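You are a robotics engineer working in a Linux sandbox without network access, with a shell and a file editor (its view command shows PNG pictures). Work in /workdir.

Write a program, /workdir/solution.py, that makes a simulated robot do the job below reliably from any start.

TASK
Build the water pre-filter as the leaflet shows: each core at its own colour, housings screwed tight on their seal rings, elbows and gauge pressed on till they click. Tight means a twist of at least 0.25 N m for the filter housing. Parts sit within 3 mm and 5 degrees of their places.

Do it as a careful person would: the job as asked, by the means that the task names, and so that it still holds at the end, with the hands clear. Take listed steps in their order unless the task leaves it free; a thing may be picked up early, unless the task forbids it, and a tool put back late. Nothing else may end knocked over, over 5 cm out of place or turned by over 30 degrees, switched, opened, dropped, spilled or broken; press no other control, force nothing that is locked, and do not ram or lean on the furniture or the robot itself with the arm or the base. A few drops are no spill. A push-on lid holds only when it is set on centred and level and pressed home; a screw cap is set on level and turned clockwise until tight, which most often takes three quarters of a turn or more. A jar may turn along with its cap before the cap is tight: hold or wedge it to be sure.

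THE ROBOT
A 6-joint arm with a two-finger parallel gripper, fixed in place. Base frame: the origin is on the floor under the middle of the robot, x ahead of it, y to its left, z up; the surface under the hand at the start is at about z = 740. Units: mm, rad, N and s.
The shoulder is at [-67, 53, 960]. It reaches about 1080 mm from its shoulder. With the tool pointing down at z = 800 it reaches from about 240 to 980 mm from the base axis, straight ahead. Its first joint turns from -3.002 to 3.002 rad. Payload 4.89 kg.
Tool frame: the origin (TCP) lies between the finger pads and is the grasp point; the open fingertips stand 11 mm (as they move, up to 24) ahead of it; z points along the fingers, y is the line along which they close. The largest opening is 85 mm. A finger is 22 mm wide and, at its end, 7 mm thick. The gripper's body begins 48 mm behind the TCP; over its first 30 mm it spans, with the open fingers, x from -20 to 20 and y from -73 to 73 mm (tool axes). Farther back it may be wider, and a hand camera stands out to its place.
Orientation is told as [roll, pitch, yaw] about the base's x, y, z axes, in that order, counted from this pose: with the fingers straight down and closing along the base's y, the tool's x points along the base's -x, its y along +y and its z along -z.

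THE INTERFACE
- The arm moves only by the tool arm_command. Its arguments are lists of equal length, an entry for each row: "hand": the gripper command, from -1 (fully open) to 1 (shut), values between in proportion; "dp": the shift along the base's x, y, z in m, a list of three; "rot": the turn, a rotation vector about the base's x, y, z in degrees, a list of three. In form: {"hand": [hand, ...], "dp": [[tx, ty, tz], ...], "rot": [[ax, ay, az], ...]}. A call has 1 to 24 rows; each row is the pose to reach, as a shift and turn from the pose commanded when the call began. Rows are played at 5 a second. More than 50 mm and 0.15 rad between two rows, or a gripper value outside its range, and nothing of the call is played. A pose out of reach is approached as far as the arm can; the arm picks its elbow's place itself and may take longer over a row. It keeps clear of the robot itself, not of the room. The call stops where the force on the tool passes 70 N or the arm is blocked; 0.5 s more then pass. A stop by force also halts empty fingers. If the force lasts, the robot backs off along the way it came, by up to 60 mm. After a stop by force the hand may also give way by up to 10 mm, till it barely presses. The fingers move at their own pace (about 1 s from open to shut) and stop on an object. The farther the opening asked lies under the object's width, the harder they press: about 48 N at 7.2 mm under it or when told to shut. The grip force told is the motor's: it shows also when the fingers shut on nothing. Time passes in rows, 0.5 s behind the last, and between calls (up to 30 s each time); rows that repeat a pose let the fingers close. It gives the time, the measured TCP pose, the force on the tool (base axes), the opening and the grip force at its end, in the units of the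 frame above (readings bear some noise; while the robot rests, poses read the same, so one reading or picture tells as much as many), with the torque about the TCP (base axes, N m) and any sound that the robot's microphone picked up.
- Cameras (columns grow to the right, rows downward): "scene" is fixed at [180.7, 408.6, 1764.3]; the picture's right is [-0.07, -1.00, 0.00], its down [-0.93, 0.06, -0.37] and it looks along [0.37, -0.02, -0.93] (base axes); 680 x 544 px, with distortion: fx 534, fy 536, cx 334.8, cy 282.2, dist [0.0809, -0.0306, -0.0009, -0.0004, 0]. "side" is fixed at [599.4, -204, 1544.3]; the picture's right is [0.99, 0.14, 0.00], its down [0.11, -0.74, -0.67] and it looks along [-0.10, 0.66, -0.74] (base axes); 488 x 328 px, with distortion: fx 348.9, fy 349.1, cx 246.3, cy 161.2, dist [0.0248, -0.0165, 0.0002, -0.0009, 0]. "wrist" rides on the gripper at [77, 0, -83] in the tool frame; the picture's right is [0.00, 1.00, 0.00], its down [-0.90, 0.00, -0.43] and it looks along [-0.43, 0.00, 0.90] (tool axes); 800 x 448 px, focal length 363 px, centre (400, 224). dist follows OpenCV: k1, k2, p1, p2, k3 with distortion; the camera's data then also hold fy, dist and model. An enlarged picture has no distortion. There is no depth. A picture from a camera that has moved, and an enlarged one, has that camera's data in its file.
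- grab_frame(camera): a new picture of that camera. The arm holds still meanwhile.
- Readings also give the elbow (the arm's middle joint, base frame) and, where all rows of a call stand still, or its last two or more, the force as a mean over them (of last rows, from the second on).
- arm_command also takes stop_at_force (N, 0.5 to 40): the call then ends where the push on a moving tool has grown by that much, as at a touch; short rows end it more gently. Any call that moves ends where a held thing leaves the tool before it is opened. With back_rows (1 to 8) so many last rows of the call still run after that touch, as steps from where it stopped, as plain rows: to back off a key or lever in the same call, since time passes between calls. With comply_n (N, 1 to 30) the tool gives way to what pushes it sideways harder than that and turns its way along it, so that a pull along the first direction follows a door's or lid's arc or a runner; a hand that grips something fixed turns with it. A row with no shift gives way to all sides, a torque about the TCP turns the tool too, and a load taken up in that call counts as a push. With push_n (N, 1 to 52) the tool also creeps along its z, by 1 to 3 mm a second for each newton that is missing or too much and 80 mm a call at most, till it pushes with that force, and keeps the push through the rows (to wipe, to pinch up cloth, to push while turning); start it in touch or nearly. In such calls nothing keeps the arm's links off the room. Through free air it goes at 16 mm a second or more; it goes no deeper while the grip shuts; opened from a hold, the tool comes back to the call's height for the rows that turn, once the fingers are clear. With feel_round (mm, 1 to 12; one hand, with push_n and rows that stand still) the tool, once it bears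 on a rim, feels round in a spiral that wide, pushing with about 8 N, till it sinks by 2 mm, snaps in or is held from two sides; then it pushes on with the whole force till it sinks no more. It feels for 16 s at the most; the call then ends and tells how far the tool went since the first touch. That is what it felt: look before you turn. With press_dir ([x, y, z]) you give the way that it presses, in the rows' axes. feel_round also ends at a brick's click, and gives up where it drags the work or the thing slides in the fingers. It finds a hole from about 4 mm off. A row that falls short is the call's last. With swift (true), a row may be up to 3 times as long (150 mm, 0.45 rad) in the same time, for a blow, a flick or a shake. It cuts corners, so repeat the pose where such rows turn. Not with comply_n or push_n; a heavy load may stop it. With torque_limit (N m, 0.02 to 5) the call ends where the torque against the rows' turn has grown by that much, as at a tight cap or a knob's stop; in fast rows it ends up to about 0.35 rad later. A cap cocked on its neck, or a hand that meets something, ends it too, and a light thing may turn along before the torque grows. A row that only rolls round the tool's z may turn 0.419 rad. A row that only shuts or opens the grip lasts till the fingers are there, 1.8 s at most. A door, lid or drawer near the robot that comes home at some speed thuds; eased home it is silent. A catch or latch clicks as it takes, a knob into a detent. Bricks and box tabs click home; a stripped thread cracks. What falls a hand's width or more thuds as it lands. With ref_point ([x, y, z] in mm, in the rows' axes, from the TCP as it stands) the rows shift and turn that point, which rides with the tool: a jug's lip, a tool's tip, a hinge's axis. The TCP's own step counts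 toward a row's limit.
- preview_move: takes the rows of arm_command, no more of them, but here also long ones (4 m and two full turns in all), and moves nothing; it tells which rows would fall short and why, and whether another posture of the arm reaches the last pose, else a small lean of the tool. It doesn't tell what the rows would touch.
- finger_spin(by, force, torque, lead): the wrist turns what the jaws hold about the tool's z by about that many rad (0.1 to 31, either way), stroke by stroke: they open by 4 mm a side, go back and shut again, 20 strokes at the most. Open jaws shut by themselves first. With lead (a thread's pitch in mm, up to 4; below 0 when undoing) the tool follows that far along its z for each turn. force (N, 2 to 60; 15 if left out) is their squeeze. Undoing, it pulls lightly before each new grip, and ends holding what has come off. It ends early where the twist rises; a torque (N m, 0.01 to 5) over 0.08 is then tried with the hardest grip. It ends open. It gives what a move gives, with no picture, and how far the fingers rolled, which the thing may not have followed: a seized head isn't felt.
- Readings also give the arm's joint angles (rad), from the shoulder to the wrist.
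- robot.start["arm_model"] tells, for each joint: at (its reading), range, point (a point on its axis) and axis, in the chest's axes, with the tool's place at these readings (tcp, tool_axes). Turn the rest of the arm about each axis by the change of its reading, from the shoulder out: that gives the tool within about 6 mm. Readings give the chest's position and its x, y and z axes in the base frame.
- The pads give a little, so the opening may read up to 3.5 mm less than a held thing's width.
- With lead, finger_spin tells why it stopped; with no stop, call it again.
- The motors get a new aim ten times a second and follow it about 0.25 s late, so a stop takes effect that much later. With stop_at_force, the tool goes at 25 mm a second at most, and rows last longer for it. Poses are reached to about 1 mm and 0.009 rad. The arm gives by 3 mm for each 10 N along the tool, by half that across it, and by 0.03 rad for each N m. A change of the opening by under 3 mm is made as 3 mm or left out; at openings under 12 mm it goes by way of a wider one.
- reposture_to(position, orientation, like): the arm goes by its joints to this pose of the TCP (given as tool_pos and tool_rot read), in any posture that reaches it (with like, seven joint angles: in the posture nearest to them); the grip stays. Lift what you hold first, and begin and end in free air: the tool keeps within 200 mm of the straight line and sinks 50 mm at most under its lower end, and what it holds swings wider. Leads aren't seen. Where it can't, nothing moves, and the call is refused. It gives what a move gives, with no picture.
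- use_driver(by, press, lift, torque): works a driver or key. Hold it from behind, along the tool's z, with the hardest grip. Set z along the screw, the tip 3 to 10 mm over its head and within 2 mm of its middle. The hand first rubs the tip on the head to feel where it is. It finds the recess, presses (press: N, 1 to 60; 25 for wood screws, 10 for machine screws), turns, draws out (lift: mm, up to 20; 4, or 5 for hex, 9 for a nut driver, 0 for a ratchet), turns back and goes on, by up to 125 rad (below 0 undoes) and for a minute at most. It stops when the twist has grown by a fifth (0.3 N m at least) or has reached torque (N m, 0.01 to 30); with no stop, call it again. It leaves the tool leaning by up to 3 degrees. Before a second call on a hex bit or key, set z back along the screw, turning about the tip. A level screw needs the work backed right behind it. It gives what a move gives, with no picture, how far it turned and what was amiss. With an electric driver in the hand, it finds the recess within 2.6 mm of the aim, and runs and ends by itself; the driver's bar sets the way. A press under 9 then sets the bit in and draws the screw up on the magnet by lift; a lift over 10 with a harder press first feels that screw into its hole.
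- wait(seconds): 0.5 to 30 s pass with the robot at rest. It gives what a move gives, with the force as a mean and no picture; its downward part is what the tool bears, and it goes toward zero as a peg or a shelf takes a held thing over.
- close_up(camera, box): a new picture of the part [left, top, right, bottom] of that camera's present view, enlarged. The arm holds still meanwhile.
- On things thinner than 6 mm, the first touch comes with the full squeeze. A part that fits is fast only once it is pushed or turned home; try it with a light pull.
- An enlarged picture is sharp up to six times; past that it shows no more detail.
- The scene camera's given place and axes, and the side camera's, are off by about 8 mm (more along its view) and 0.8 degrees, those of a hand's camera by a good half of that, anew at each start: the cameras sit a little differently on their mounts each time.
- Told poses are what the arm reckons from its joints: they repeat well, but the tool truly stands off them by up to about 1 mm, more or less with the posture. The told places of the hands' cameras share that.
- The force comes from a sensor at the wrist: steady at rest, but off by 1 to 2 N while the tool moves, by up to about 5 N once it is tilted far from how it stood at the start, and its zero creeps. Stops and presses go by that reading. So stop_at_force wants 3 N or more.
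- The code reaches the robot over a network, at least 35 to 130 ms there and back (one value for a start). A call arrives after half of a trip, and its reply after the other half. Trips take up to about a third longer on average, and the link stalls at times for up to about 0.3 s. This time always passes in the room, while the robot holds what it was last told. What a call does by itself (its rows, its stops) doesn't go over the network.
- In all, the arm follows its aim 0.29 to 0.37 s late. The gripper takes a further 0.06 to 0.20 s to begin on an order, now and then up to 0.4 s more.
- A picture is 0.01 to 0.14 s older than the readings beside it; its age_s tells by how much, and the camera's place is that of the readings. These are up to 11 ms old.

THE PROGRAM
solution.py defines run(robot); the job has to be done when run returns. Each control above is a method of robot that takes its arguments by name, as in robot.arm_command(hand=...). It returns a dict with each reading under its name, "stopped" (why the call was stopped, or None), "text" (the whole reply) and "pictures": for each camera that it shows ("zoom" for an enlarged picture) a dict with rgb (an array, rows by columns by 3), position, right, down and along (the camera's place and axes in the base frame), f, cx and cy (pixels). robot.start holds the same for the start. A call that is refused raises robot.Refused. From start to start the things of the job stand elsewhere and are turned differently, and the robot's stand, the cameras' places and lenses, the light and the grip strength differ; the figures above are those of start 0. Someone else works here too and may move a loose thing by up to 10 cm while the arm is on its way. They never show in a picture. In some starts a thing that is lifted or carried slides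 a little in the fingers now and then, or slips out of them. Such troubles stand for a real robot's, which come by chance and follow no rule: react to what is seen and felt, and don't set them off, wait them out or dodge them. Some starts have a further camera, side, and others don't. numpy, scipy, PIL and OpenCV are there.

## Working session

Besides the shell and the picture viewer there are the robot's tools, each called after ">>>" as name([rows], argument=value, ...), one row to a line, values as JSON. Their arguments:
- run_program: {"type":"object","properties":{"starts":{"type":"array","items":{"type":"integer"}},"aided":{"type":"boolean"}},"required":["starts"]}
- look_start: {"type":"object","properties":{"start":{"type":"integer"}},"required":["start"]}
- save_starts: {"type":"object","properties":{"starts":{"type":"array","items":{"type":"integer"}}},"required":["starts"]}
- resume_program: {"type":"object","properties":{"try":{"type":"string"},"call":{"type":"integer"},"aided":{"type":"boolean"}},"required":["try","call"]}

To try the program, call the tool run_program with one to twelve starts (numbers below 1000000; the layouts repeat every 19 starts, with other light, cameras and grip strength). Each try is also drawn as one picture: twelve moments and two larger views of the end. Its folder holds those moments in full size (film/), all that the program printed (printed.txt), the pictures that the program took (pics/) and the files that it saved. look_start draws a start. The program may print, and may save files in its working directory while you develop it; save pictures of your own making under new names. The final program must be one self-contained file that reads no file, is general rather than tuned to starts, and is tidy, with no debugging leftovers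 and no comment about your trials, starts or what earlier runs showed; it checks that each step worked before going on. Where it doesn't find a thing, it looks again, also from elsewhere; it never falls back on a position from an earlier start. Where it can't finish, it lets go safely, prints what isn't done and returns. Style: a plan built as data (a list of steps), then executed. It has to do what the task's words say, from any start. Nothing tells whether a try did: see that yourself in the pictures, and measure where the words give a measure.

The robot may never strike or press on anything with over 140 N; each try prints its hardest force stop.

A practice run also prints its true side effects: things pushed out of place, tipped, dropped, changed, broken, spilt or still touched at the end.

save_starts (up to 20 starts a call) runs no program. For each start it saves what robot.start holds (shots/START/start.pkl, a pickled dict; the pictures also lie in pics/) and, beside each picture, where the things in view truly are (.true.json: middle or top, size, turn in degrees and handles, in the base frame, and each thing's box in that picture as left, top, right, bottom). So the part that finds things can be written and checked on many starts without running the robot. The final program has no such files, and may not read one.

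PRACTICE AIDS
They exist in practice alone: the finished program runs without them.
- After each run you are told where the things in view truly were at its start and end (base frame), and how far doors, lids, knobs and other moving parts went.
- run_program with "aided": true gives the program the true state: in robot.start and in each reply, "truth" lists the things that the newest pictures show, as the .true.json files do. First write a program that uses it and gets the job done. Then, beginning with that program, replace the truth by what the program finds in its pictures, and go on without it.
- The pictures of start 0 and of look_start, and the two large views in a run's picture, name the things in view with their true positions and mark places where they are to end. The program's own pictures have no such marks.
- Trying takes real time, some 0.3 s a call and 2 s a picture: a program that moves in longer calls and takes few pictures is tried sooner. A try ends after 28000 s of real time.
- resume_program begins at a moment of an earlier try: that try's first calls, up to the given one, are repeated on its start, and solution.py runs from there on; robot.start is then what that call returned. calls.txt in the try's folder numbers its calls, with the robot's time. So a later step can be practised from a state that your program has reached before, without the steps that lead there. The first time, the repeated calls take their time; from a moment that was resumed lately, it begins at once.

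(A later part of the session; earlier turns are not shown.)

```bash
cd /workdir; ls; wc -l src/*.py dev/*; cat src/a_head.py src/b_shapes.py
```

```text
__pycache__
dev
pics
runs
shots
solution.py
src
start0
v
   92 src/a_head.py
   77 src/b_shapes.py
  271 src/c_vision.py
  192 src/d_arm.py
  123 src/e_cell.py
  352 src/f_job.py
   22 src/g_plan.py
   88 dev/base.py
    3 dev/build.sh
   35 dev/dims.py
   39 dev/lib.py
    9 dev/m1.py
   28 dev/m2.py
   26 dev/m3.py
   30 dev/m4.py
    7 dev/m5.py
   11 dev/m6.py
   13 dev/mont.py
    8 dev/ov.py
   11 dev/t1.py
   17 dev/t10.py
   15 dev/t11.py
   12 dev/t12.py
   20 dev/t2.py
    7 dev/t3.py
   20 dev/t4.py
   11 dev/t5.py
   15 dev/t6.py
   16 dev/t7.py
   18 dev/t8.py
   13 dev/t9.py
   63 dev/tk.py
   10 dev/x16.py
   27 dev/x_a.py
   46 dev/x_data.py
   47 dev/x_dbg.py
 1794 total
"""Builds the water pre-filter: rings, cores, housings, elbows and gauge go onto the manifold.

Lengths are in mm, angles in degrees, forces in N and twists in N m. Every part is found by
fitting its outline to camera pictures: on its tray, again in the fingers, and at last in its place.
"""
import copy
import math
from dataclasses import dataclass, field, replace
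from functools import cached_property

import cv2
import numpy as np
from scipy.ndimage import maximum_filter
from scipy.optimize import least_squares
from scipy.spatial.transform import Rotation

TABLE = 740.0
UP = np.array([0.0, 0.0, 1.0])


class Trouble(Exception):
    """A step did not work."""


def wrap(angle):
    return (angle + 180.0) % 360.0 - 180.0


def heading(yaw):
    return np.array([math.cos(math.radians(yaw)), math.sin(math.radians(yaw)), 0.0])


def about_z(yaw):
    return Rotation.from_euler("z", yaw, degrees=True)


def at_height(point, z):
    return np.array([point[0], point[1], z], float)


def apart(a, b):
    """The level distance between two points."""
    return math.hypot(a[0] - b[0], a[1] - b[1])


@dataclass
class Pose:
    pos: np.ndarray
    rot: Rotation

    def __call__(self, points):
        return self.rot.apply(np.array(points, float)) + self.pos

    def __mul__(self, other):
        return Pose(self(other.pos), self.rot * other.rot)

    def inverse(self):
        return Pose(-self.rot.inv().apply(self.pos), self.rot.inv())

    def moved(self, change, pivot=(0, 0, 0)):
        """Shifted by change[:3] and turned by change[3:] about a point of its own."""
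        rot = Rotation.from_rotvec(change[3:6], degrees=True) * self.rot
        return Pose(self(pivot) + change[:3] - rot.apply(np.array(pivot, float)), rot)

    def raised(self, by):
        return Pose(self.pos + by * UP, self.rot)

    def at(self, z):
        return Pose(at_height(self.pos, z), self.rot)

    @property
    def axis(self):
        return self.rot.apply(UP)

    @property
    def yaw(self):
        """The turn about the vertical that, followed by the lean, gives the orientation."""
        _, _, z, w = self.rot.as_quat()
        return wrap(2 * math.degrees(math.atan2(z, w)))

    @property
    def lean(self):
        return self.rot * about_z(-self.yaw)

    @property
    def tilt(self):
        return math.degrees(self.lean.magnitude())


def upright(pos, yaw=0.0):
    return Pose(np.array(pos, float), about_z(yaw))


# ---------------------------------------------------------------------------- shapes

# The colour that rises from the inside of an edge to its outside, as weights of red, green, blue.
ANY, UNSURE = (0.0, 0.0, 0.0), (np.nan,) * 3
BLUER, LESS_BLUE, LESS_RED = (-1.0, 0.0, 1.0), (1.5, 0.0, -1.5), (-1.0, 1.0, 0.0)
LIGHTER, DARKER = (0.33, 0.33, 0.33), (-0.33, -0.33, -0.33)


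def circle(radius, z, x=0.0, y=0.0, count=48):
    angles = np.arange(count) * 2 * np.pi / count
    return np.column_stack([x + radius * np.cos(angles), y + radius * np.sin(angles), np.full(count, z)])


def lathe(profile, x=0.0, y=0.0):
    """The points of a turned solid, from pairs of radius and height."""
    return np.vstack([circle(radius, z, x, y) for radius, z in profile])


def box(xs, ys, zs):
    return np.array([(x, y, z) for x in xs for y in ys for z in zs], float)


@dataclass
class Shape:
    """Convex solids and flat marks, each as (points, colour change at its edge)."""
    solids: list
    marks: list = field(default_factory=list)
    spacing: float = 1.5
    rough: "Shape" = None   # a plainer, round shape by which it is found first

    @cached_property
    def points(self):
        return np.vstack([points for points, _ in self.solids + self.marks])

    @property
    def height(self):
        return self.points[:, 2].max()

    @property
    def middle(self):
        return UP * self.height / 2

    def placed(self, pose):
        return [pose(points) for points, _ in self.solids]


BOSSES = {"white": -82.0, "orange": 0.0, "black": 82.0}
NIPPLES = {"IN": (-143.0, 0.0), "OUT": (143.0, 0.0), "GAUGE": (-138.0, -46.0)}
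LABEL_Y, DECK = -49.0, 22.0
RING_SEAT, HOUSING_SEAT, BOSS_TOP, SPIGOT_TOP = 34.0, 39.0, 48.0, 68.0
NIPPLE_SEAT, NIPPLE_TOP = 28.0, 42.0

MANIFOLD = Shape(
    [(lathe(profile, x, y), BLUER) for x, y in NIPPLES.values()
     for profile in ([(11, 22), (11, 27), (10, 28)], [(4.7, 28), (4.7, 41.3), (4.0, 42)])],
    [(box((x - 25, x + 25), (LABEL_Y - 11, LABEL_Y + 11), [DECK]), BLUER) for x in BOSSES.values()], 2.0)
THREAD = lathe([(23.2, 34), (23.2, 48)])
BOSS = [lathe([(33, 22), (33, 32)]), THREAD, lathe([(5.8, 48), (5.8, 68)])]
RING = Shape([(lathe([(27.3, 0), (28.1, 1.3), (28.1, 4.1), (27.3, 5.4)]), LESS_RED)])
CORE = Shape([(lathe([(17.2, 0), (17.9, 0.7), (17.9, 3.2)]), ANY),
              (lathe([(17.4, 3.2), (17.4, 81)]), ANY),
              (lathe([(17.9, 81), (17.9, 84.1), (17.2, 84.8)]), ANY)], [(circle(6.6, 84), LIGHTER)])
HOUSING = Shape([(lathe([(29, 0), (29, 16)]), LESS_BLUE),
                 (lathe([(26.8, 16), (27.1, 95.5), (24.9, 100)]), LESS_BLUE)], spacing=2.0)
COLLET = lathe([(8.1, 0), (8.8, 0.7), (8.8, 3.4)])
ELBOW = Shape([(COLLET, ANY),
               (lathe([(9, 3.4), (9.8, 4.2), (9.8, 14.8), (9, 16.3)]), ANY),
               (lathe([(9, 14.8), (9, 30.2), (8.25, 32.4), (7.4, 33.4)]), ANY),
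               (lathe([(8.5, 0), (8.5, 18), (7.8, 18.75)])[:, [0, 2, 1]] + 25 * UP, ANY),
               (lathe([(6.8, 18.75), (6.8, 21.3), (6.1, 22)])[:, [0, 2, 1]] + 25 * UP, ANY)], spacing=0.8)
TICKS = [about_z(90 + 27 * i).apply(box((12.5, 15.7), (-0.4, 0.4), [36])) for i in range(-5, 5)]
NEEDLE = about_z(-135).apply(box((3, 15.6), (-0.4, 0.4), [36]))
GAUGE = Shape([(COLLET, ANY), (lathe([(9, 3.4), (9.8, 4.2), (9.8, 20.6)]), ANY),
               (lathe([(18.9, 20.6), (18.9, 34)]), ANY), (lathe([(19.9, 33), (19.9, 36)]), UNSURE)],
              [(mark, LIGHTER) for mark in TICKS + [NEEDLE, circle(1.75, 36)]], 0.5,
              Shape([], [(circle(17.5, 36), DARKER), (circle(1.75, 36), LIGHTER)]))
```

```bash
cd /workdir; cat src/c_vision.py
```

```text
# ---------------------------------------------------------------------------- vision

class View:
    """A picture, the place of its camera, and the parts of it where things are known to be hidden."""

    def __init__(self, picture, mount=(0.0,) * 6):
        self.rgb = picture["rgb"].astype(np.float32)
        self.smooth = cv2.GaussianBlur(self.rgb, (0, 0), 0.8)
        axes = np.column_stack([picture["right"], picture["down"], picture["along"]])
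        self.told = Pose(np.array(picture["position"], float), Rotation.from_matrix(axes))
        self.focal = np.array([picture["f"], picture.get("fy", picture["f"])])
        self.centre = np.array([picture["cx"], picture["cy"]]) - 0.5
        self.dist = picture.get("dist")
        self.size = np.array(self.rgb.shape[1::-1])
        self.cover = np.zeros(self.rgb.shape[:2], np.uint8)
        self.set_mount(mount)

    def set_mount(self, mount):
        """Corrects the told place of the camera by a shift and a turn in its own axes."""
        camera = self.told * upright((0, 0, 0)).moved(np.array(mount))
        self.origin, self.axes = camera.pos, camera.rot.as_matrix()

    def project(self, points):
        local = (np.asarray(points, float) - self.origin) @ self.axes
        flat = local[..., :2] / np.maximum(local[..., 2:], 5.0)
        if self.dist is not None:
            r2 = np.minimum((flat ** 2).sum(-1, keepdims=True), 1.5)
            flat = flat * (1 + self.dist[0] * r2 + self.dist[1] * r2 ** 2)
        return flat * self.focal + self.centre

    def scale(self, point):
        """Pixels for each mm at a point."""
        return self.focal[0] / max((point - self.origin) @ self.axes[:, 2], 5.0)

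    def inside(self, pixels, margin=0.0):
        return ((pixels >= margin) & (pixels <= self.size - 1 - margin)).all(-1)

    def behind(self, solids):
        """The same view, in which some more solids hide things."""
        view = copy.copy(self)
        view.cover = self.cover.copy()
        for points in solids:
            hull = cv2.convexHull(np.clip(np.round(self.project(points)), -5000, 5000).astype(np.int32))
            cv2.fillConvexPoly(view.cover, hull, 1)
            cv2.polylines(view.cover, [hull], True, 1, 4)
        return view

    def sees(self, pixels):
        cells = np.clip(np.round(pixels).astype(int), 0, self.size - 1)
        return self.inside(pixels, 2) & (self.cover[cells[..., 1], cells[..., 0]] == 0)

    def sample(self, pixels, image=None):
        flat = pixels.reshape(-1, pixels.shape[-2], 2).astype(np.float32)
        image = self.smooth if image is None else image
        values = cv2.remap(image, flat, None, cv2.INTER_LINEAR, borderMode=cv2.BORDER_REPLICATE)
        return values.reshape(pixels.shape[:-1] + (3,))

    def colour(self, points):
        return np.median(self.sample(self.project(points)), axis=0)

    def plan(self, grid, z):
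        """The picture laid flat onto a grid of level points at one height, and where it is valid."""
        pixels = self.project(grid + UP * z)
        return self.sample(pixels), self.sees(pixels)

    def grid(self, step):
        """Level points that cover what the picture shows of the table within the arm's reach."""
        corners = (box((0, self.size[0]), (0, self.size[1]), [0])[:, :2] - self.centre) / self.focal
        rays = np.column_stack([corners, np.ones(4)]) @ self.axes.T
        hits = self.origin + rays * (self.origin[2] - TABLE) / np.maximum(-rays[:, 2:], 0.3)
        low, high = np.clip(hits.min(0) - 60, -1100, 900), np.clip(hits.max(0) + 60, -900, 1100)
        xs, ys = np.meshgrid(np.arange(low[0], high[0], step), np.arange(low[1], high[1], step))
        return np.dstack([xs, ys, np.zeros_like(xs)])


def contour(shape, pose, view):
    """The visible edge points of a shape, with their outward directions and colour changes."""
    step = max(shape.spacing * view.scale(pose(shape.middle)), 1.5)
    edges, hulls = [], []
    for points, cue in shape.solids + shape.marks:
        pixels = view.project(pose(points))
        order = cv2.convexHull(pixels.astype(np.float32), returnPoints=False)[:, 0]
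        order = np.append(order, order[0])
        sides = np.diff(pixels[order], axis=0)
        lengths = np.maximum(np.linalg.norm(sides, axis=1), 1e-6)
        normals = sides[:, ::-1] * [1, -1] / lengths[:, None]
        along = np.append(0, np.cumsum(lengths))
        stops = np.linspace(0, along[-1], int(np.clip(along[-1] / step, 6, 400)), endpoint=False) + 0.01
        side = np.minimum(np.searchsorted(along, stops) - 1, len(sides) - 1)
        edge = np.column_stack([np.interp(stops, along, points[order, axis]) for axis in range(3)])
        edges.append(np.hstack([edge, normals[side], np.tile(cue, (len(edge), 1))]))
        hulls.append((normals, (normals * pixels[order[:-1]]).sum(1)))
    owners = np.repeat(np.arange(len(edges)), [len(edge) for edge in edges])
    edges = np.vstack(edges)
    pixels = view.project(pose(edges[:, :3]))
    seen = view.sees(pixels) & np.isfinite(edges[:, 5])
    for index, (normals, offsets) in enumerate(hulls[:len(shape.solids)]):
        seen &= (owners == index) | (owners >= len(shape.solids)) | ((pixels @ normals.T - offsets).max(1) > 1)
    return edges[seen, :3], edges[seen, 3:5], edges[seen, 5:]


def contrast(inner, outer, cues):
    """How much the colour changes the expected way across an edge, relative to the light there."""
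    change = outer - inner
    rise = np.where(cues.any(-1), (change * cues).sum(-1), np.linalg.norm(change, axis=-1) * 0.58)
    return rise / ((inner + outer).mean(-1) / 2 + 25)


def find_edges(view, pixels, normals, cues, reach):
    """The best edge along each normal, within a reach in pixels."""
    offsets = np.arange(-math.ceil(reach) - 2, math.ceil(reach) + 2.1, 0.5)
    values = view.sample(pixels[:, None] + normals[:, None] * offsets[:, None])
    rise = contrast(values[:, :-6], values[:, 6:], cues[:, None])
    linear = rise * ((values[:, :-6] + values[:, 6:]).mean(-1) / 2 + 25)
    offsets = offsets[4:-4]
    peaks = (linear[:, 1:-1] >= linear[:, :-2]) & (linear[:, 1:-1] > linear[:, 2:]) & (rise[:, 1:-1] > 0.05)
    merit = peaks * np.sqrt(np.clip(rise[:, 1:-1], 0, 0.5)) * np.exp(-0.5 * (offsets / reach) ** 2)
    best, rows = merit.argmax(1), np.arange(len(pixels))
    before, peak, after = (linear[rows, best + i] for i in range(3))
    fine = np.clip(0.25 * (before - after) / np.minimum(before - 2 * peak + after, -1e-6), -0.5, 0.5)
    return pixels + normals * (offsets[best] + fine)[:, None], merit[rows, best] > 0


def slide(shape, pose, view, radius, yaws=(0.0,), lifts=(0.0,)):
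    """The pose nearby, on a coarse grid, at which the outline meets most edges."""
    if shape.rough:
        pose, radius = slide(shape.rough, pose, view, radius), 2.0
    middle = pose(shape.middle)
    scale = view.scale(middle)
    step = max(radius / 14, 1.0 / scale, 0.4)
    image = cv2.GaussianBlur(view.rgb, (0, 0), max(0.5 * step * scale, 0.8))
    ticks = np.arange(-math.ceil(radius / step), math.ceil(radius / step) + 1) * step
    shifts = box(ticks, ticks, [0])
    moves = view.project(middle + shifts) - view.project(middle)
    best, best_merit = pose, 0.0
    for yaw in yaws:
        for lift in lifts:
            trial = pose.moved(np.array([0, 0, lift, 0, 0, yaw]))
            points, normals, cues = contour(replace(shape, spacing=2 * shape.spacing), trial, view)
            if len(points) < 8:
                continue
            pixels, across = view.project(trial(points)) + moves[:, None], normals * step * scale
            rise = contrast(view.sample(pixels - across, image), view.sample(pixels + across, image), cues)
            merit = (np.tanh(np.maximum(rise, 0) / 0.25) * view.inside(pixels)).mean(1)
            if merit.max() > best_merit:
                best, best_merit = Pose(trial.pos + shifts[merit.argmax()], trial.rot), merit.max()
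    return best


def fit(shape, pose, views, slack, reaches=(2.5, 1.2, 0.7, 0.7), mount=None):
    """Pulls a shape onto the edges in some views; slack is how far its six coordinates may stray.

    Returns the pose and the share of the outline that lies on edges. A mount, if given, is fitted too.
    """
    slack = np.array(slack, float)
    if mount is not None:
        slack = np.append(slack, [10, 10, 10, 1, 1, 1])
    change, support, pivot = np.zeros(len(slack)), 0.0, shape.middle
    first_mount = None if mount is None else mount.copy()

    def misses(scaled):
        placed = pose.moved(scaled * slack, pivot)
        if mount is not None:
            mount[:] = first_mount + (scaled * slack)[6:]
            for view in views:
                view.set_mount(mount)
        return np.concatenate([((view.project(placed(points)) - edges) * normals).sum(1) / unit
                               for view, points, normals, edges, unit in matches])

    def costs(scaled):
        miss = misses(scaled)
        return np.append(np.sign(miss) * np.sqrt(np.log1p(miss ** 2)) * 0.5, scaled)

    for reach in reaches:
        placed, matches, total = pose.moved(change * slack, pivot), [], 0
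        for view in views:
            points, normals, cues = contour(shape, placed, view)
            if len(points) == 0:
                continue
            pixel_reach = max(reach * view.scale(placed(points).mean(0)), 1.5)
            edges, good = find_edges(view, view.project(placed(points)), normals, cues, pixel_reach)
            matches.append((view, points[good], normals[good], edges[good], pixel_reach / 3))
            total += len(points)
        if sum(len(match[1]) for match in matches) < 12:
            return pose, 0.0
        matches = [match for match in matches if len(match[1])]
        change = least_squares(costs, change, method="lm", xtol=1e-4, ftol=1e-4, max_nfev=150).x
        support = (np.abs(misses(change)) < 2).sum() / max(total, 30)
    return pose.moved(change * slack, pivot), support


def whiteness(rgb):
    return np.log(rgb.min(-1) + 10)


def blueness(rgb):
    return (rgb[..., 2] - rgb[..., 0]) / (rgb[..., 2] + rgb[..., 0] + 20)


def warmth(rgb):
    return (rgb[..., 1] - rgb[..., 2]) / (rgb[..., 1] + rgb[..., 2] + 20)


def redness(rgb):
    return np.clip((rgb[..., 0] - rgb[..., 1]) / (rgb[..., 0] + rgb[..., 1] + 20) - warmth(rgb), 0, 0.3)


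def tint(rgb):
    """The blue of clear plastic; the deep blue of the manifold does not count."""
    blue = blueness(rgb)
    return np.where(blue > 0.35, -1, blue)


def find_manifold(view):
    """The rough pose of the manifold from its blue body and its three labels, with a merit."""
    step = 4.0
    grid = view.grid(step)
    rgb, valid = view.plan(grid, TABLE + DECK)
    blue = np.clip((blueness(rgb) - 0.18) / 0.12, 0, 1) * valid
    orange = np.clip((-blueness(rgb) - 0.35) / 0.15, 0, 1) * valid
    deck_light = np.median(rgb[blue > 0.9].max(-1)) if (blue > 0.9).any() else 255
    light = np.clip(np.log((rgb.max(-1) + 10) / (deck_light + 10)), -0.5, 0.3) * (1 - blue) * valid
    ticks = np.arange(-50, 51) * step
    cells = np.dstack(np.meshgrid(ticks, ticks) + (np.zeros((101, 101)),)).reshape(-1, 3)
    best = (0.0, None)
    for yaw in range(0, 360, 5):
        x, y, _ = about_z(-yaw).apply(cells).T.reshape(3, 101, 101)
        labels = [(abs(x - at) < 23) & (abs(y - LABEL_Y) < 10) for at in BOSSES.values()]
        body = (abs(x) < 156) & (abs(y + 11) < 50) & ~np.any(labels, axis=0)
        rim = (abs(x) < 185) & (abs(y + 11) < 85) & ~((abs(x) < 165) & (abs(y + 11) < 65))
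        white, middle, black, body, rim = (mask / mask.sum() for mask in labels + [body, rim])
        merit = sum(cv2.filter2D(image.astype(np.float32), -1, kernel.astype(np.float32),
                                 borderType=cv2.BORDER_CONSTANT) for image, kernel in
                    [(blue, body - rim - 0.1 * (white + middle + black)), (orange, 0.2 * middle),
                     (light, 0.25 * (white - black))])
        if merit.max() > best[0]:
            best = (merit.max(), upright(grid.reshape(-1, 3)[merit.argmax()] + UP * TABLE, yaw))
    return best


def spots(view, signature, count):
    """Likely places of a part, best first: where its colour stands out from the surroundings.

    A signature lists the colour, circles (radius, height) on the part, groups of circles off it
    with the share of each group that must be clear, and the least contrast.
    """
    channel, on, offs, least = signature
    step = 2.0
    grid = view.grid(step)
    plans = {}

    def probes(circles):
        found = []
        for radius, z in circles:
            if z not in plans:
                rgb, valid = view.plan(grid, TABLE + z)
                plans[z] = np.where(valid, cv2.blur(channel(rgb), (2, 2)), np.nan)
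            shifts = np.round(circle(radius, 0, count=12)[:, 1::-1] / step).astype(int)
            found += [np.roll(plans[z], shift, axis=(0, 1)) for shift in shifts]
        return np.array(found)

    def ranked(values, share):
        return np.sort(values, axis=0)[int(share * (len(values) - 1))]

    merit = ranked(np.nan_to_num(probes(on), nan=-9), 0.2)
    merit -= np.max([ranked(np.nan_to_num(probes(circles), nan=9), share) for circles, share in offs], axis=0)
    merit = cv2.GaussianBlur(np.maximum(merit, 0), (0, 0), 0.8)
    peaks = (merit == maximum_filter(merit, 15)) & (merit > least)
    return list(grid[peaks][np.argsort(-merit[peaks])[:count]])
```

```bash
cd /workdir; cat src/d_arm.py src/e_cell.py
```

```text
# ---------------------------------------------------------------------------- arm

# A hand pose is unturned when the fingers point down and close along y; the camera then sits at -x.
CAMERA = np.array([-77.0, 0.0, 83.0])
FULL_OPENING = 85.0
WRIST_RANGE = 171.0
ARM_SPAN, WRIST_LINK, HAND_LENGTH = 815.0, 100.0, 242.0
CREEP = 0.4
GIVE = 0.4


def hand_pose(pos, yaw, pitch=0.0):
    return Pose(np.array(pos, float), Rotation.from_euler("yz", [pitch, yaw], degrees=True))


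def tip_length(opening):
    """How far the fingertips stand ahead of the grasp point."""
    return float(np.interp(opening, [7, 28, 40, 56, 70, 85], [24.1, 23.4, 22.2, 19.7, 16.3, 11.0]))


def finger_solids(opening):
    """Convex solids around the pads and their links, in the hand's frame."""
    half, tip = opening / 2, -tip_length(opening)
    parts = [box((-11, 11), (half, half + 7.5), (tip, tip + 38)),
             box((-8, 8), (half + 7, half + 13.5), (tip + 6, tip + 45)),
             np.vstack([box((-14, 14), (half + 2, half + 18), [tip + 38]), box((-20, 20), (8, half + 36), [50])])]
    return [points * [1, side, 1] for points in parts for side in (-1, 1)]


class Arm:
    """Moves the hand and keeps the latest readings."""

    def __init__(self, robot):
        self.robot = robot
        model = robot.start["arm_model"]
        self.pivot = np.array(model["point"][0]) + robot.start["chest position"]
        self.offset = np.dot(np.subtract(model["tcp"], model["point"][0]), model["axis"][1])
        self.read(robot.start)
        self.aim = self.pose
        self.width = min(self.opening, FULL_OPENING)

    def read(self, reply):
        self.reply = reply
        self.pose = Pose(np.array(reply["tool_pos"], float), Rotation.from_euler("xyz", reply["tool_rot"]))
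        self.force = np.array(reply.get("mean force") or reply["ft_force"], float)
        self.twist = reply["ft_torque"][2]
        self.opening = reply["opening"]
        self.squeeze = reply["grasp_force"]
        return reply

    def bearing(self, pos):
        """The hand's yaw at a place when the wrist is in the middle of its range."""
        x, y, _ = pos - self.pivot
        return math.degrees(math.atan2(y, x) - math.asin(self.offset / max(math.hypot(x, y), 200)))

    def wrist(self, pose):
        return wrap(pose.yaw - self.bearing(pose.pos))

    def reaches(self, pose):
        wrist = pose((0, 0, HAND_LENGTH))
        link = np.cross(heading(self.bearing(wrist) + 90), pose.axis)
        return np.linalg.norm(wrist - WRIST_LINK * link / np.linalg.norm(link) - self.pivot) < ARM_SPAN

    def within_reach(self, pose):
        """The pose, with the hand leaning back towards the robot as far as is needed to reach it."""
        back = Rotation.from_rotvec(-heading(self.bearing(pose.pos) + 90), degrees=True)
        while not self.reaches(pose) and pose.tilt < 35:
            pose = Pose(pose.pos, back * pose.rot)
        return pose

    def play(self, poses, **options):
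        """Plays poses as rows and keeps track of the commanded pose. True if the call was stopped."""
        start = self.aim
        reply = self.read(self.robot.arm_command(
            hand=[1 - 2 * self.width / FULL_OPENING] * len(poses),
            dp=[((pose.pos - start.pos) / 1000).tolist() for pose in poses],
            rot=[(pose.rot * start.rot.inv()).as_rotvec(degrees=True).tolist() for pose in poses], **options))
        self.aim = poses[-1]
        stopped = bool(reply["stopped"]) or "out of reach" in reply["text"]
        if reply["stopped"] and "row's line" in reply["text"]:
            way = poses[-1].pos - poses[0].pos if len(poses) > 1 else poses[0].pos - start.pos
            short = np.dot(self.aim.pos - self.pose.pos, way) / max(np.dot(way, way), 1e-6)
            self.aim = Pose(self.aim.pos - short * way, self.aim.rot)
        elif stopped:
            self.aim = self.pose
        return stopped

    def path(self, goal, step, turn=7.0):
        """Poses on an eased straight line to the goal, along which the wrist stays in its range."""
        start = self.aim
        bearings = [self.bearing(pose.pos) for pose in (start, goal)]
        ends = np.array([[*pose.pos, self.wrist(pose), *about_z(-bearing).apply(pose.lean.as_rotvec(degrees=True))]
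                         for pose, bearing in zip((start, goal), bearings)])
        way = ends[1] - ends[0]
        swing = abs(way[3] + wrap(bearings[1] - bearings[0])) + np.linalg.norm(way[4:])
        count = math.ceil(max(np.linalg.norm(way[:3]) / step, swing / turn, 1))
        paces = np.array([1 / 3, 2 / 3] + [1] * (count - 1) + [2 / 3, 1 / 3] if count > 1 and step > 10 else [1] * count)
        poses = []
        for row in ends[0] + np.outer(np.cumsum(paces) / paces.sum(), way):
            lean = Rotation.from_rotvec(row[4:], degrees=True)
            poses.append(Pose(row[:3], about_z(self.bearing(row[:3])) * lean * about_z(row[3])))
        return poses

    def glide(self, goal, step, **options):
        """Goes straight towards a pose. True if it was stopped on the way."""
        poses = self.path(self.within_reach(goal), step)
        poses += poses[-1:] * 2 * (step > 5)
        return any(self.play(poses[i:i + 24], **options) for i in range(0, len(poses), 24))

    def arrived(self):
        miss = self.pose.inverse() * self.aim
        return np.linalg.norm(miss.pos) < 2 and miss.rot.magnitude() < 0.03

    def move(self, goal, step=36.0):
        """Goes to a pose through free air."""
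        for _ in range(3):
            if self.glide(goal, step):
                if "left the tool" not in self.reply["text"]:
                    break
            elif self.arrived() or not self.play([self.aim] * 3) and self.arrived():
                return
            self.aim = self.pose
        raise Trouble(f"the arm did not reach {goal.pos.round()}: {self.reply['stopped'] or 'it fell short'}")

    def rise(self, z, step=36.0):
        if self.aim.pos[2] < z - 0.5:
            self.move(self.aim.at(z), step)

    def travel(self, goal, z):
        """Goes to a pose by way of a safe height."""
        self.rise(z)
        self.move(goal.at(max(z, goal.pos[2])))
        if goal.pos[2] < z - 0.5:
            self.move(goal)

    def approach(self, goal):
        """Goes over a pose, then carefully down to it."""
        self.move(goal.at(max(self.aim.pos[2], goal.pos[2])))
        if self.aim.pos[2] > goal.pos[2] + 0.1 and self.glide(goal, 5.0, stop_at_force=5):
            raise Trouble("the hand met something on its way down")

    def lower(self, depth, step=CREEP, force=4.0):
        """Goes down by a depth unless something is felt. True if something was."""
        return depth > 0.05 and self.glide(self.aim.raised(-depth), step, stop_at_force=force)

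    def centre(self, goal, tolerance=0.4):
        """Brings the measured pose over a goal close by, keeping its height."""
        self.glide(goal.at(self.aim.pos[2]), 2.0)
        for _ in range(3):
            miss = at_height(goal.pos - self.pose.pos, 0)
            if np.linalg.norm(miss) < tolerance:
                break
            self.play([Pose(self.aim.pos + 0.7 * miss, self.aim.rot)] * 2)

    def turn(self, angles, **options):
        """Turns the hand clockwise, by one angle in each row. True if it was stopped."""
        return self.play([Pose(self.aim.pos, about_z(-angle) * self.aim.rot) for angle in np.cumsum(angles)], **options)

    def feel_round(self):
        """Feels for a hole under what the hand holds, with a light push."""
        self.play([self.aim] * 12, push_n=10, press_dir=[0, 0, -1], feel_round=3)
        self.relax()

    def press(self, force, travel):
        """Presses down ever harder, giving way sideways. True as soon as something snaps home."""
        floor = self.pose.pos[2] - travel
        for _ in range(20):
            if self.force[2] > force or self.pose.pos[2] < floor:
                break
            way = at_height(self.force * GIVE / 3, -2.5)
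            stopped = self.play([Pose(self.aim.pos + share * way, self.aim.rot) for share in (0.3, 0.7, 1, 1, 1)])
            if "snap" in str(self.reply.get("heard")) or "click" in str(self.reply.get("heard")):
                return True
            if stopped:
                break
        return False

    def relax(self):
        """Takes back any downward push."""
        for _ in range(4):
            if self.force[2] > 1.5:
                self.play([self.aim.raised(GIVE * self.force[2] * share) for share in (0.5, 1, 1, 1)])
        self.aim = self.pose

    def grip(self, width):
        self.width = float(np.clip(width, 0, FULL_OPENING))
        self.play([self.aim])

    def fingers(self):
        return [self.pose(points) for points in finger_solids(self.opening)]



# ---------------------------------------------------------------------------- looking

# How far a fitted pose may stray from what is expected: shifts along and turns about x, y, z.
LEVEL = (12, 12, 0.5, 0.1, 0.1, 5)
STANDING = (5, 5, 2, 0.5, 0.5, 10)


class Eyes:
    """Takes pictures, finds parts in them and keeps track of the manifold."""

    def __init__(self, robot, arm):
        self.robot, self.arm = robot, arm
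        self.lens = View(robot.start["pictures"]["wrist"])
        self.camera = arm.pose.inverse() * self.lens.told
        self.mount = np.zeros(6)
        self.manifold = None
        self.mounted = [points + [x, 0, 0] for x in BOSSES.values() for points in BOSS]

    def look(self, at=None):
        """A picture from the wrist, enlarged around some points if they are given."""
        if at is None:
            picture = self.robot.grab_frame(camera="wrist")["pictures"]["wrist"]
        else:
            self.lens.told = self.arm.pose * self.camera
            self.lens.set_mount(self.mount)
            pixels, size = self.lens.project(at), self.lens.size
            half = size / 2 * np.clip((np.ptp(pixels, axis=0) / size).max(), 0.17, 1)
            middle = np.clip((pixels.min(0) + pixels.max(0)) / 2, half, size - half)
            frame = [int(round(edge)) for edge in (*(middle - half), *(middle + half))]
            picture = self.robot.close_up(camera="wrist", box=frame)["pictures"]["zoom"]
        view = View(picture, self.mount)
        self.arm.pose = view.told * self.camera.inverse()
        return view.behind(self.arm.fingers())

    def look_at(self, shape, pose, margin):
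        points = pose(shape.points[::7])
        return self.look(np.vstack([points + shift for shift in circle(margin + 3, 0, count=4)]))

    def behind_mounted(self, view, manifold):
        return view.behind([manifold(points) for points in self.mounted])

    def match_manifold(self, view, guess, radius):
        """Updates the place of the manifold if it is seen near a guess."""
        view = self.behind_mounted(view, guess)
        place, support = fit(MANIFOLD, slide(MANIFOLD, guess, view, radius, (0, -2, 2, -4, 4)), [view], LEVEL)
        if support > 0.65:
            self.manifold = upright(at_height(place.pos, TABLE), place.yaw)
        return support > 0.65

    def follow_manifold(self, view):
        if not self.match_manifold(view, self.manifold, 5):
            merit, rough = find_manifold(view)
            if merit < 0.4 or not self.match_manifold(view, rough, 14):
                raise Trouble("the manifold is not to be seen")

    def calibrate(self):
        """Finds how the wrist camera truly sits, from views of the manifold with the wrist turned."""
        for _ in range(3):
            views, places = [], []
            for wrist, x, z in ((-135, -60, 210), (-45, 60, 150), (45, 60, 210), (135, -60, 150)):
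                middle = self.manifold((x, -35, DECK))
                yaw = self.arm.bearing(middle) + wrist
                ahead = -CAMERA[0] - 0.3 * (z + CAMERA[2] - DECK)
                self.arm.travel(hand_pose(at_height(middle + ahead * heading(yaw), TABLE + z), yaw), TABLE + z)
                view = self.look()
                merit, rough = find_manifold(view)
                if merit < 0.4:
                    break
                view = self.behind_mounted(view, rough)
                rough = slide(MANIFOLD, rough, view, 14, (-4, -2, 0, 2, 4), range(-18, 19, 6))
                place, support = fit(MANIFOLD, rough, [view], (12, 12, 12, 1, 1, 5), (5, 2.5, 1.2, 1))
                if support > 0.5:
                    self.manifold = upright(at_height(place.pos, TABLE), place.yaw)
                    views.append(view)
                    places.append(place.pos)
            if len(views) < 4:
                continue
            origin = self.manifold.pos
            turns = np.vstack([np.hstack([np.eye(3)[:, :2], -view.axes]) for view in views])
            guess = np.linalg.lstsq(turns, (np.array(places) - origin).ravel(), rcond=None)[0]
            mount = self.mount + np.append(guess[2:], np.zeros(3))
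            for view in views:
                view.set_mount(mount)
            start = upright(origin + at_height(guess, 0), self.manifold.yaw)
            place, support = fit(MANIFOLD, start, views, (12, 12, 0.01, 0.01, 0.01, 5), (4, 2, 1, 1), mount)
            if support > 0.8:
                self.mount, self.manifold = mount, place
                return
        raise Trouble("the wrist camera could not be calibrated on the manifold")

    def recognise(self, step, guess, radius, yaws=(0.0,)):
        """The pose of a step's part if it stands near a guess, else None."""
        kind = step.kind
        view = self.look_at(kind.shape, guess, radius)
        part, support = fit(kind.shape, slide(kind.shape, guess, view, radius, yaws), [view], STANDING)
        if support > kind.support and (step.colour is None or core_colour(view, part) == step.colour):
            return part
        return None

    def in_fingers(self, kind, held):
        """The pose of a held part in the hand's frame, or None if it is not seen. It may have slid or swung."""
        view = self.look_at(kind.shape, self.arm.pose * held, 10)
        hand = self.arm.pose
        part, support = fit(kind.shape, hand * held, [view], (2, 2, 2, kind.sway, kind.sway, 6))
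        if support < kind.support + 0.2:
            yaws = range(-24, 25, 4) if len(kind.yaws) > 1 else (0,)
            for swing in (0, -8, 8, -16, 16):
                swung = hand * hand_pose((0, 0, -3), 0, swing) * held
                other = fit(kind.shape, slide(kind.shape, swung, view, 12, yaws), [view], (6, 6, 6, 4, 4, 6))
                if other[1] > support + 0.08:
                    part, support = other
        return hand.inverse() * part if support > kind.support - 0.1 else None


def core_colour(view, core):
    """The colour of a core's side, judged against its white cap."""
    towards = core.inverse()(view.origin)
    facing = math.degrees(math.atan2(towards[1], towards[0]))
    side = [17.4 * heading(facing + turn) + UP * z for turn in (-30, -10, 10, 30) for z in (25, 40, 55)]
    ratio = (view.colour(core(side)) + 5) / (view.colour(core(circle(12, 85))) + 5)
    return "orange" if ratio[2] < 0.55 * ratio[0] else "black" if ratio.mean() < 0.45 else "white"
```

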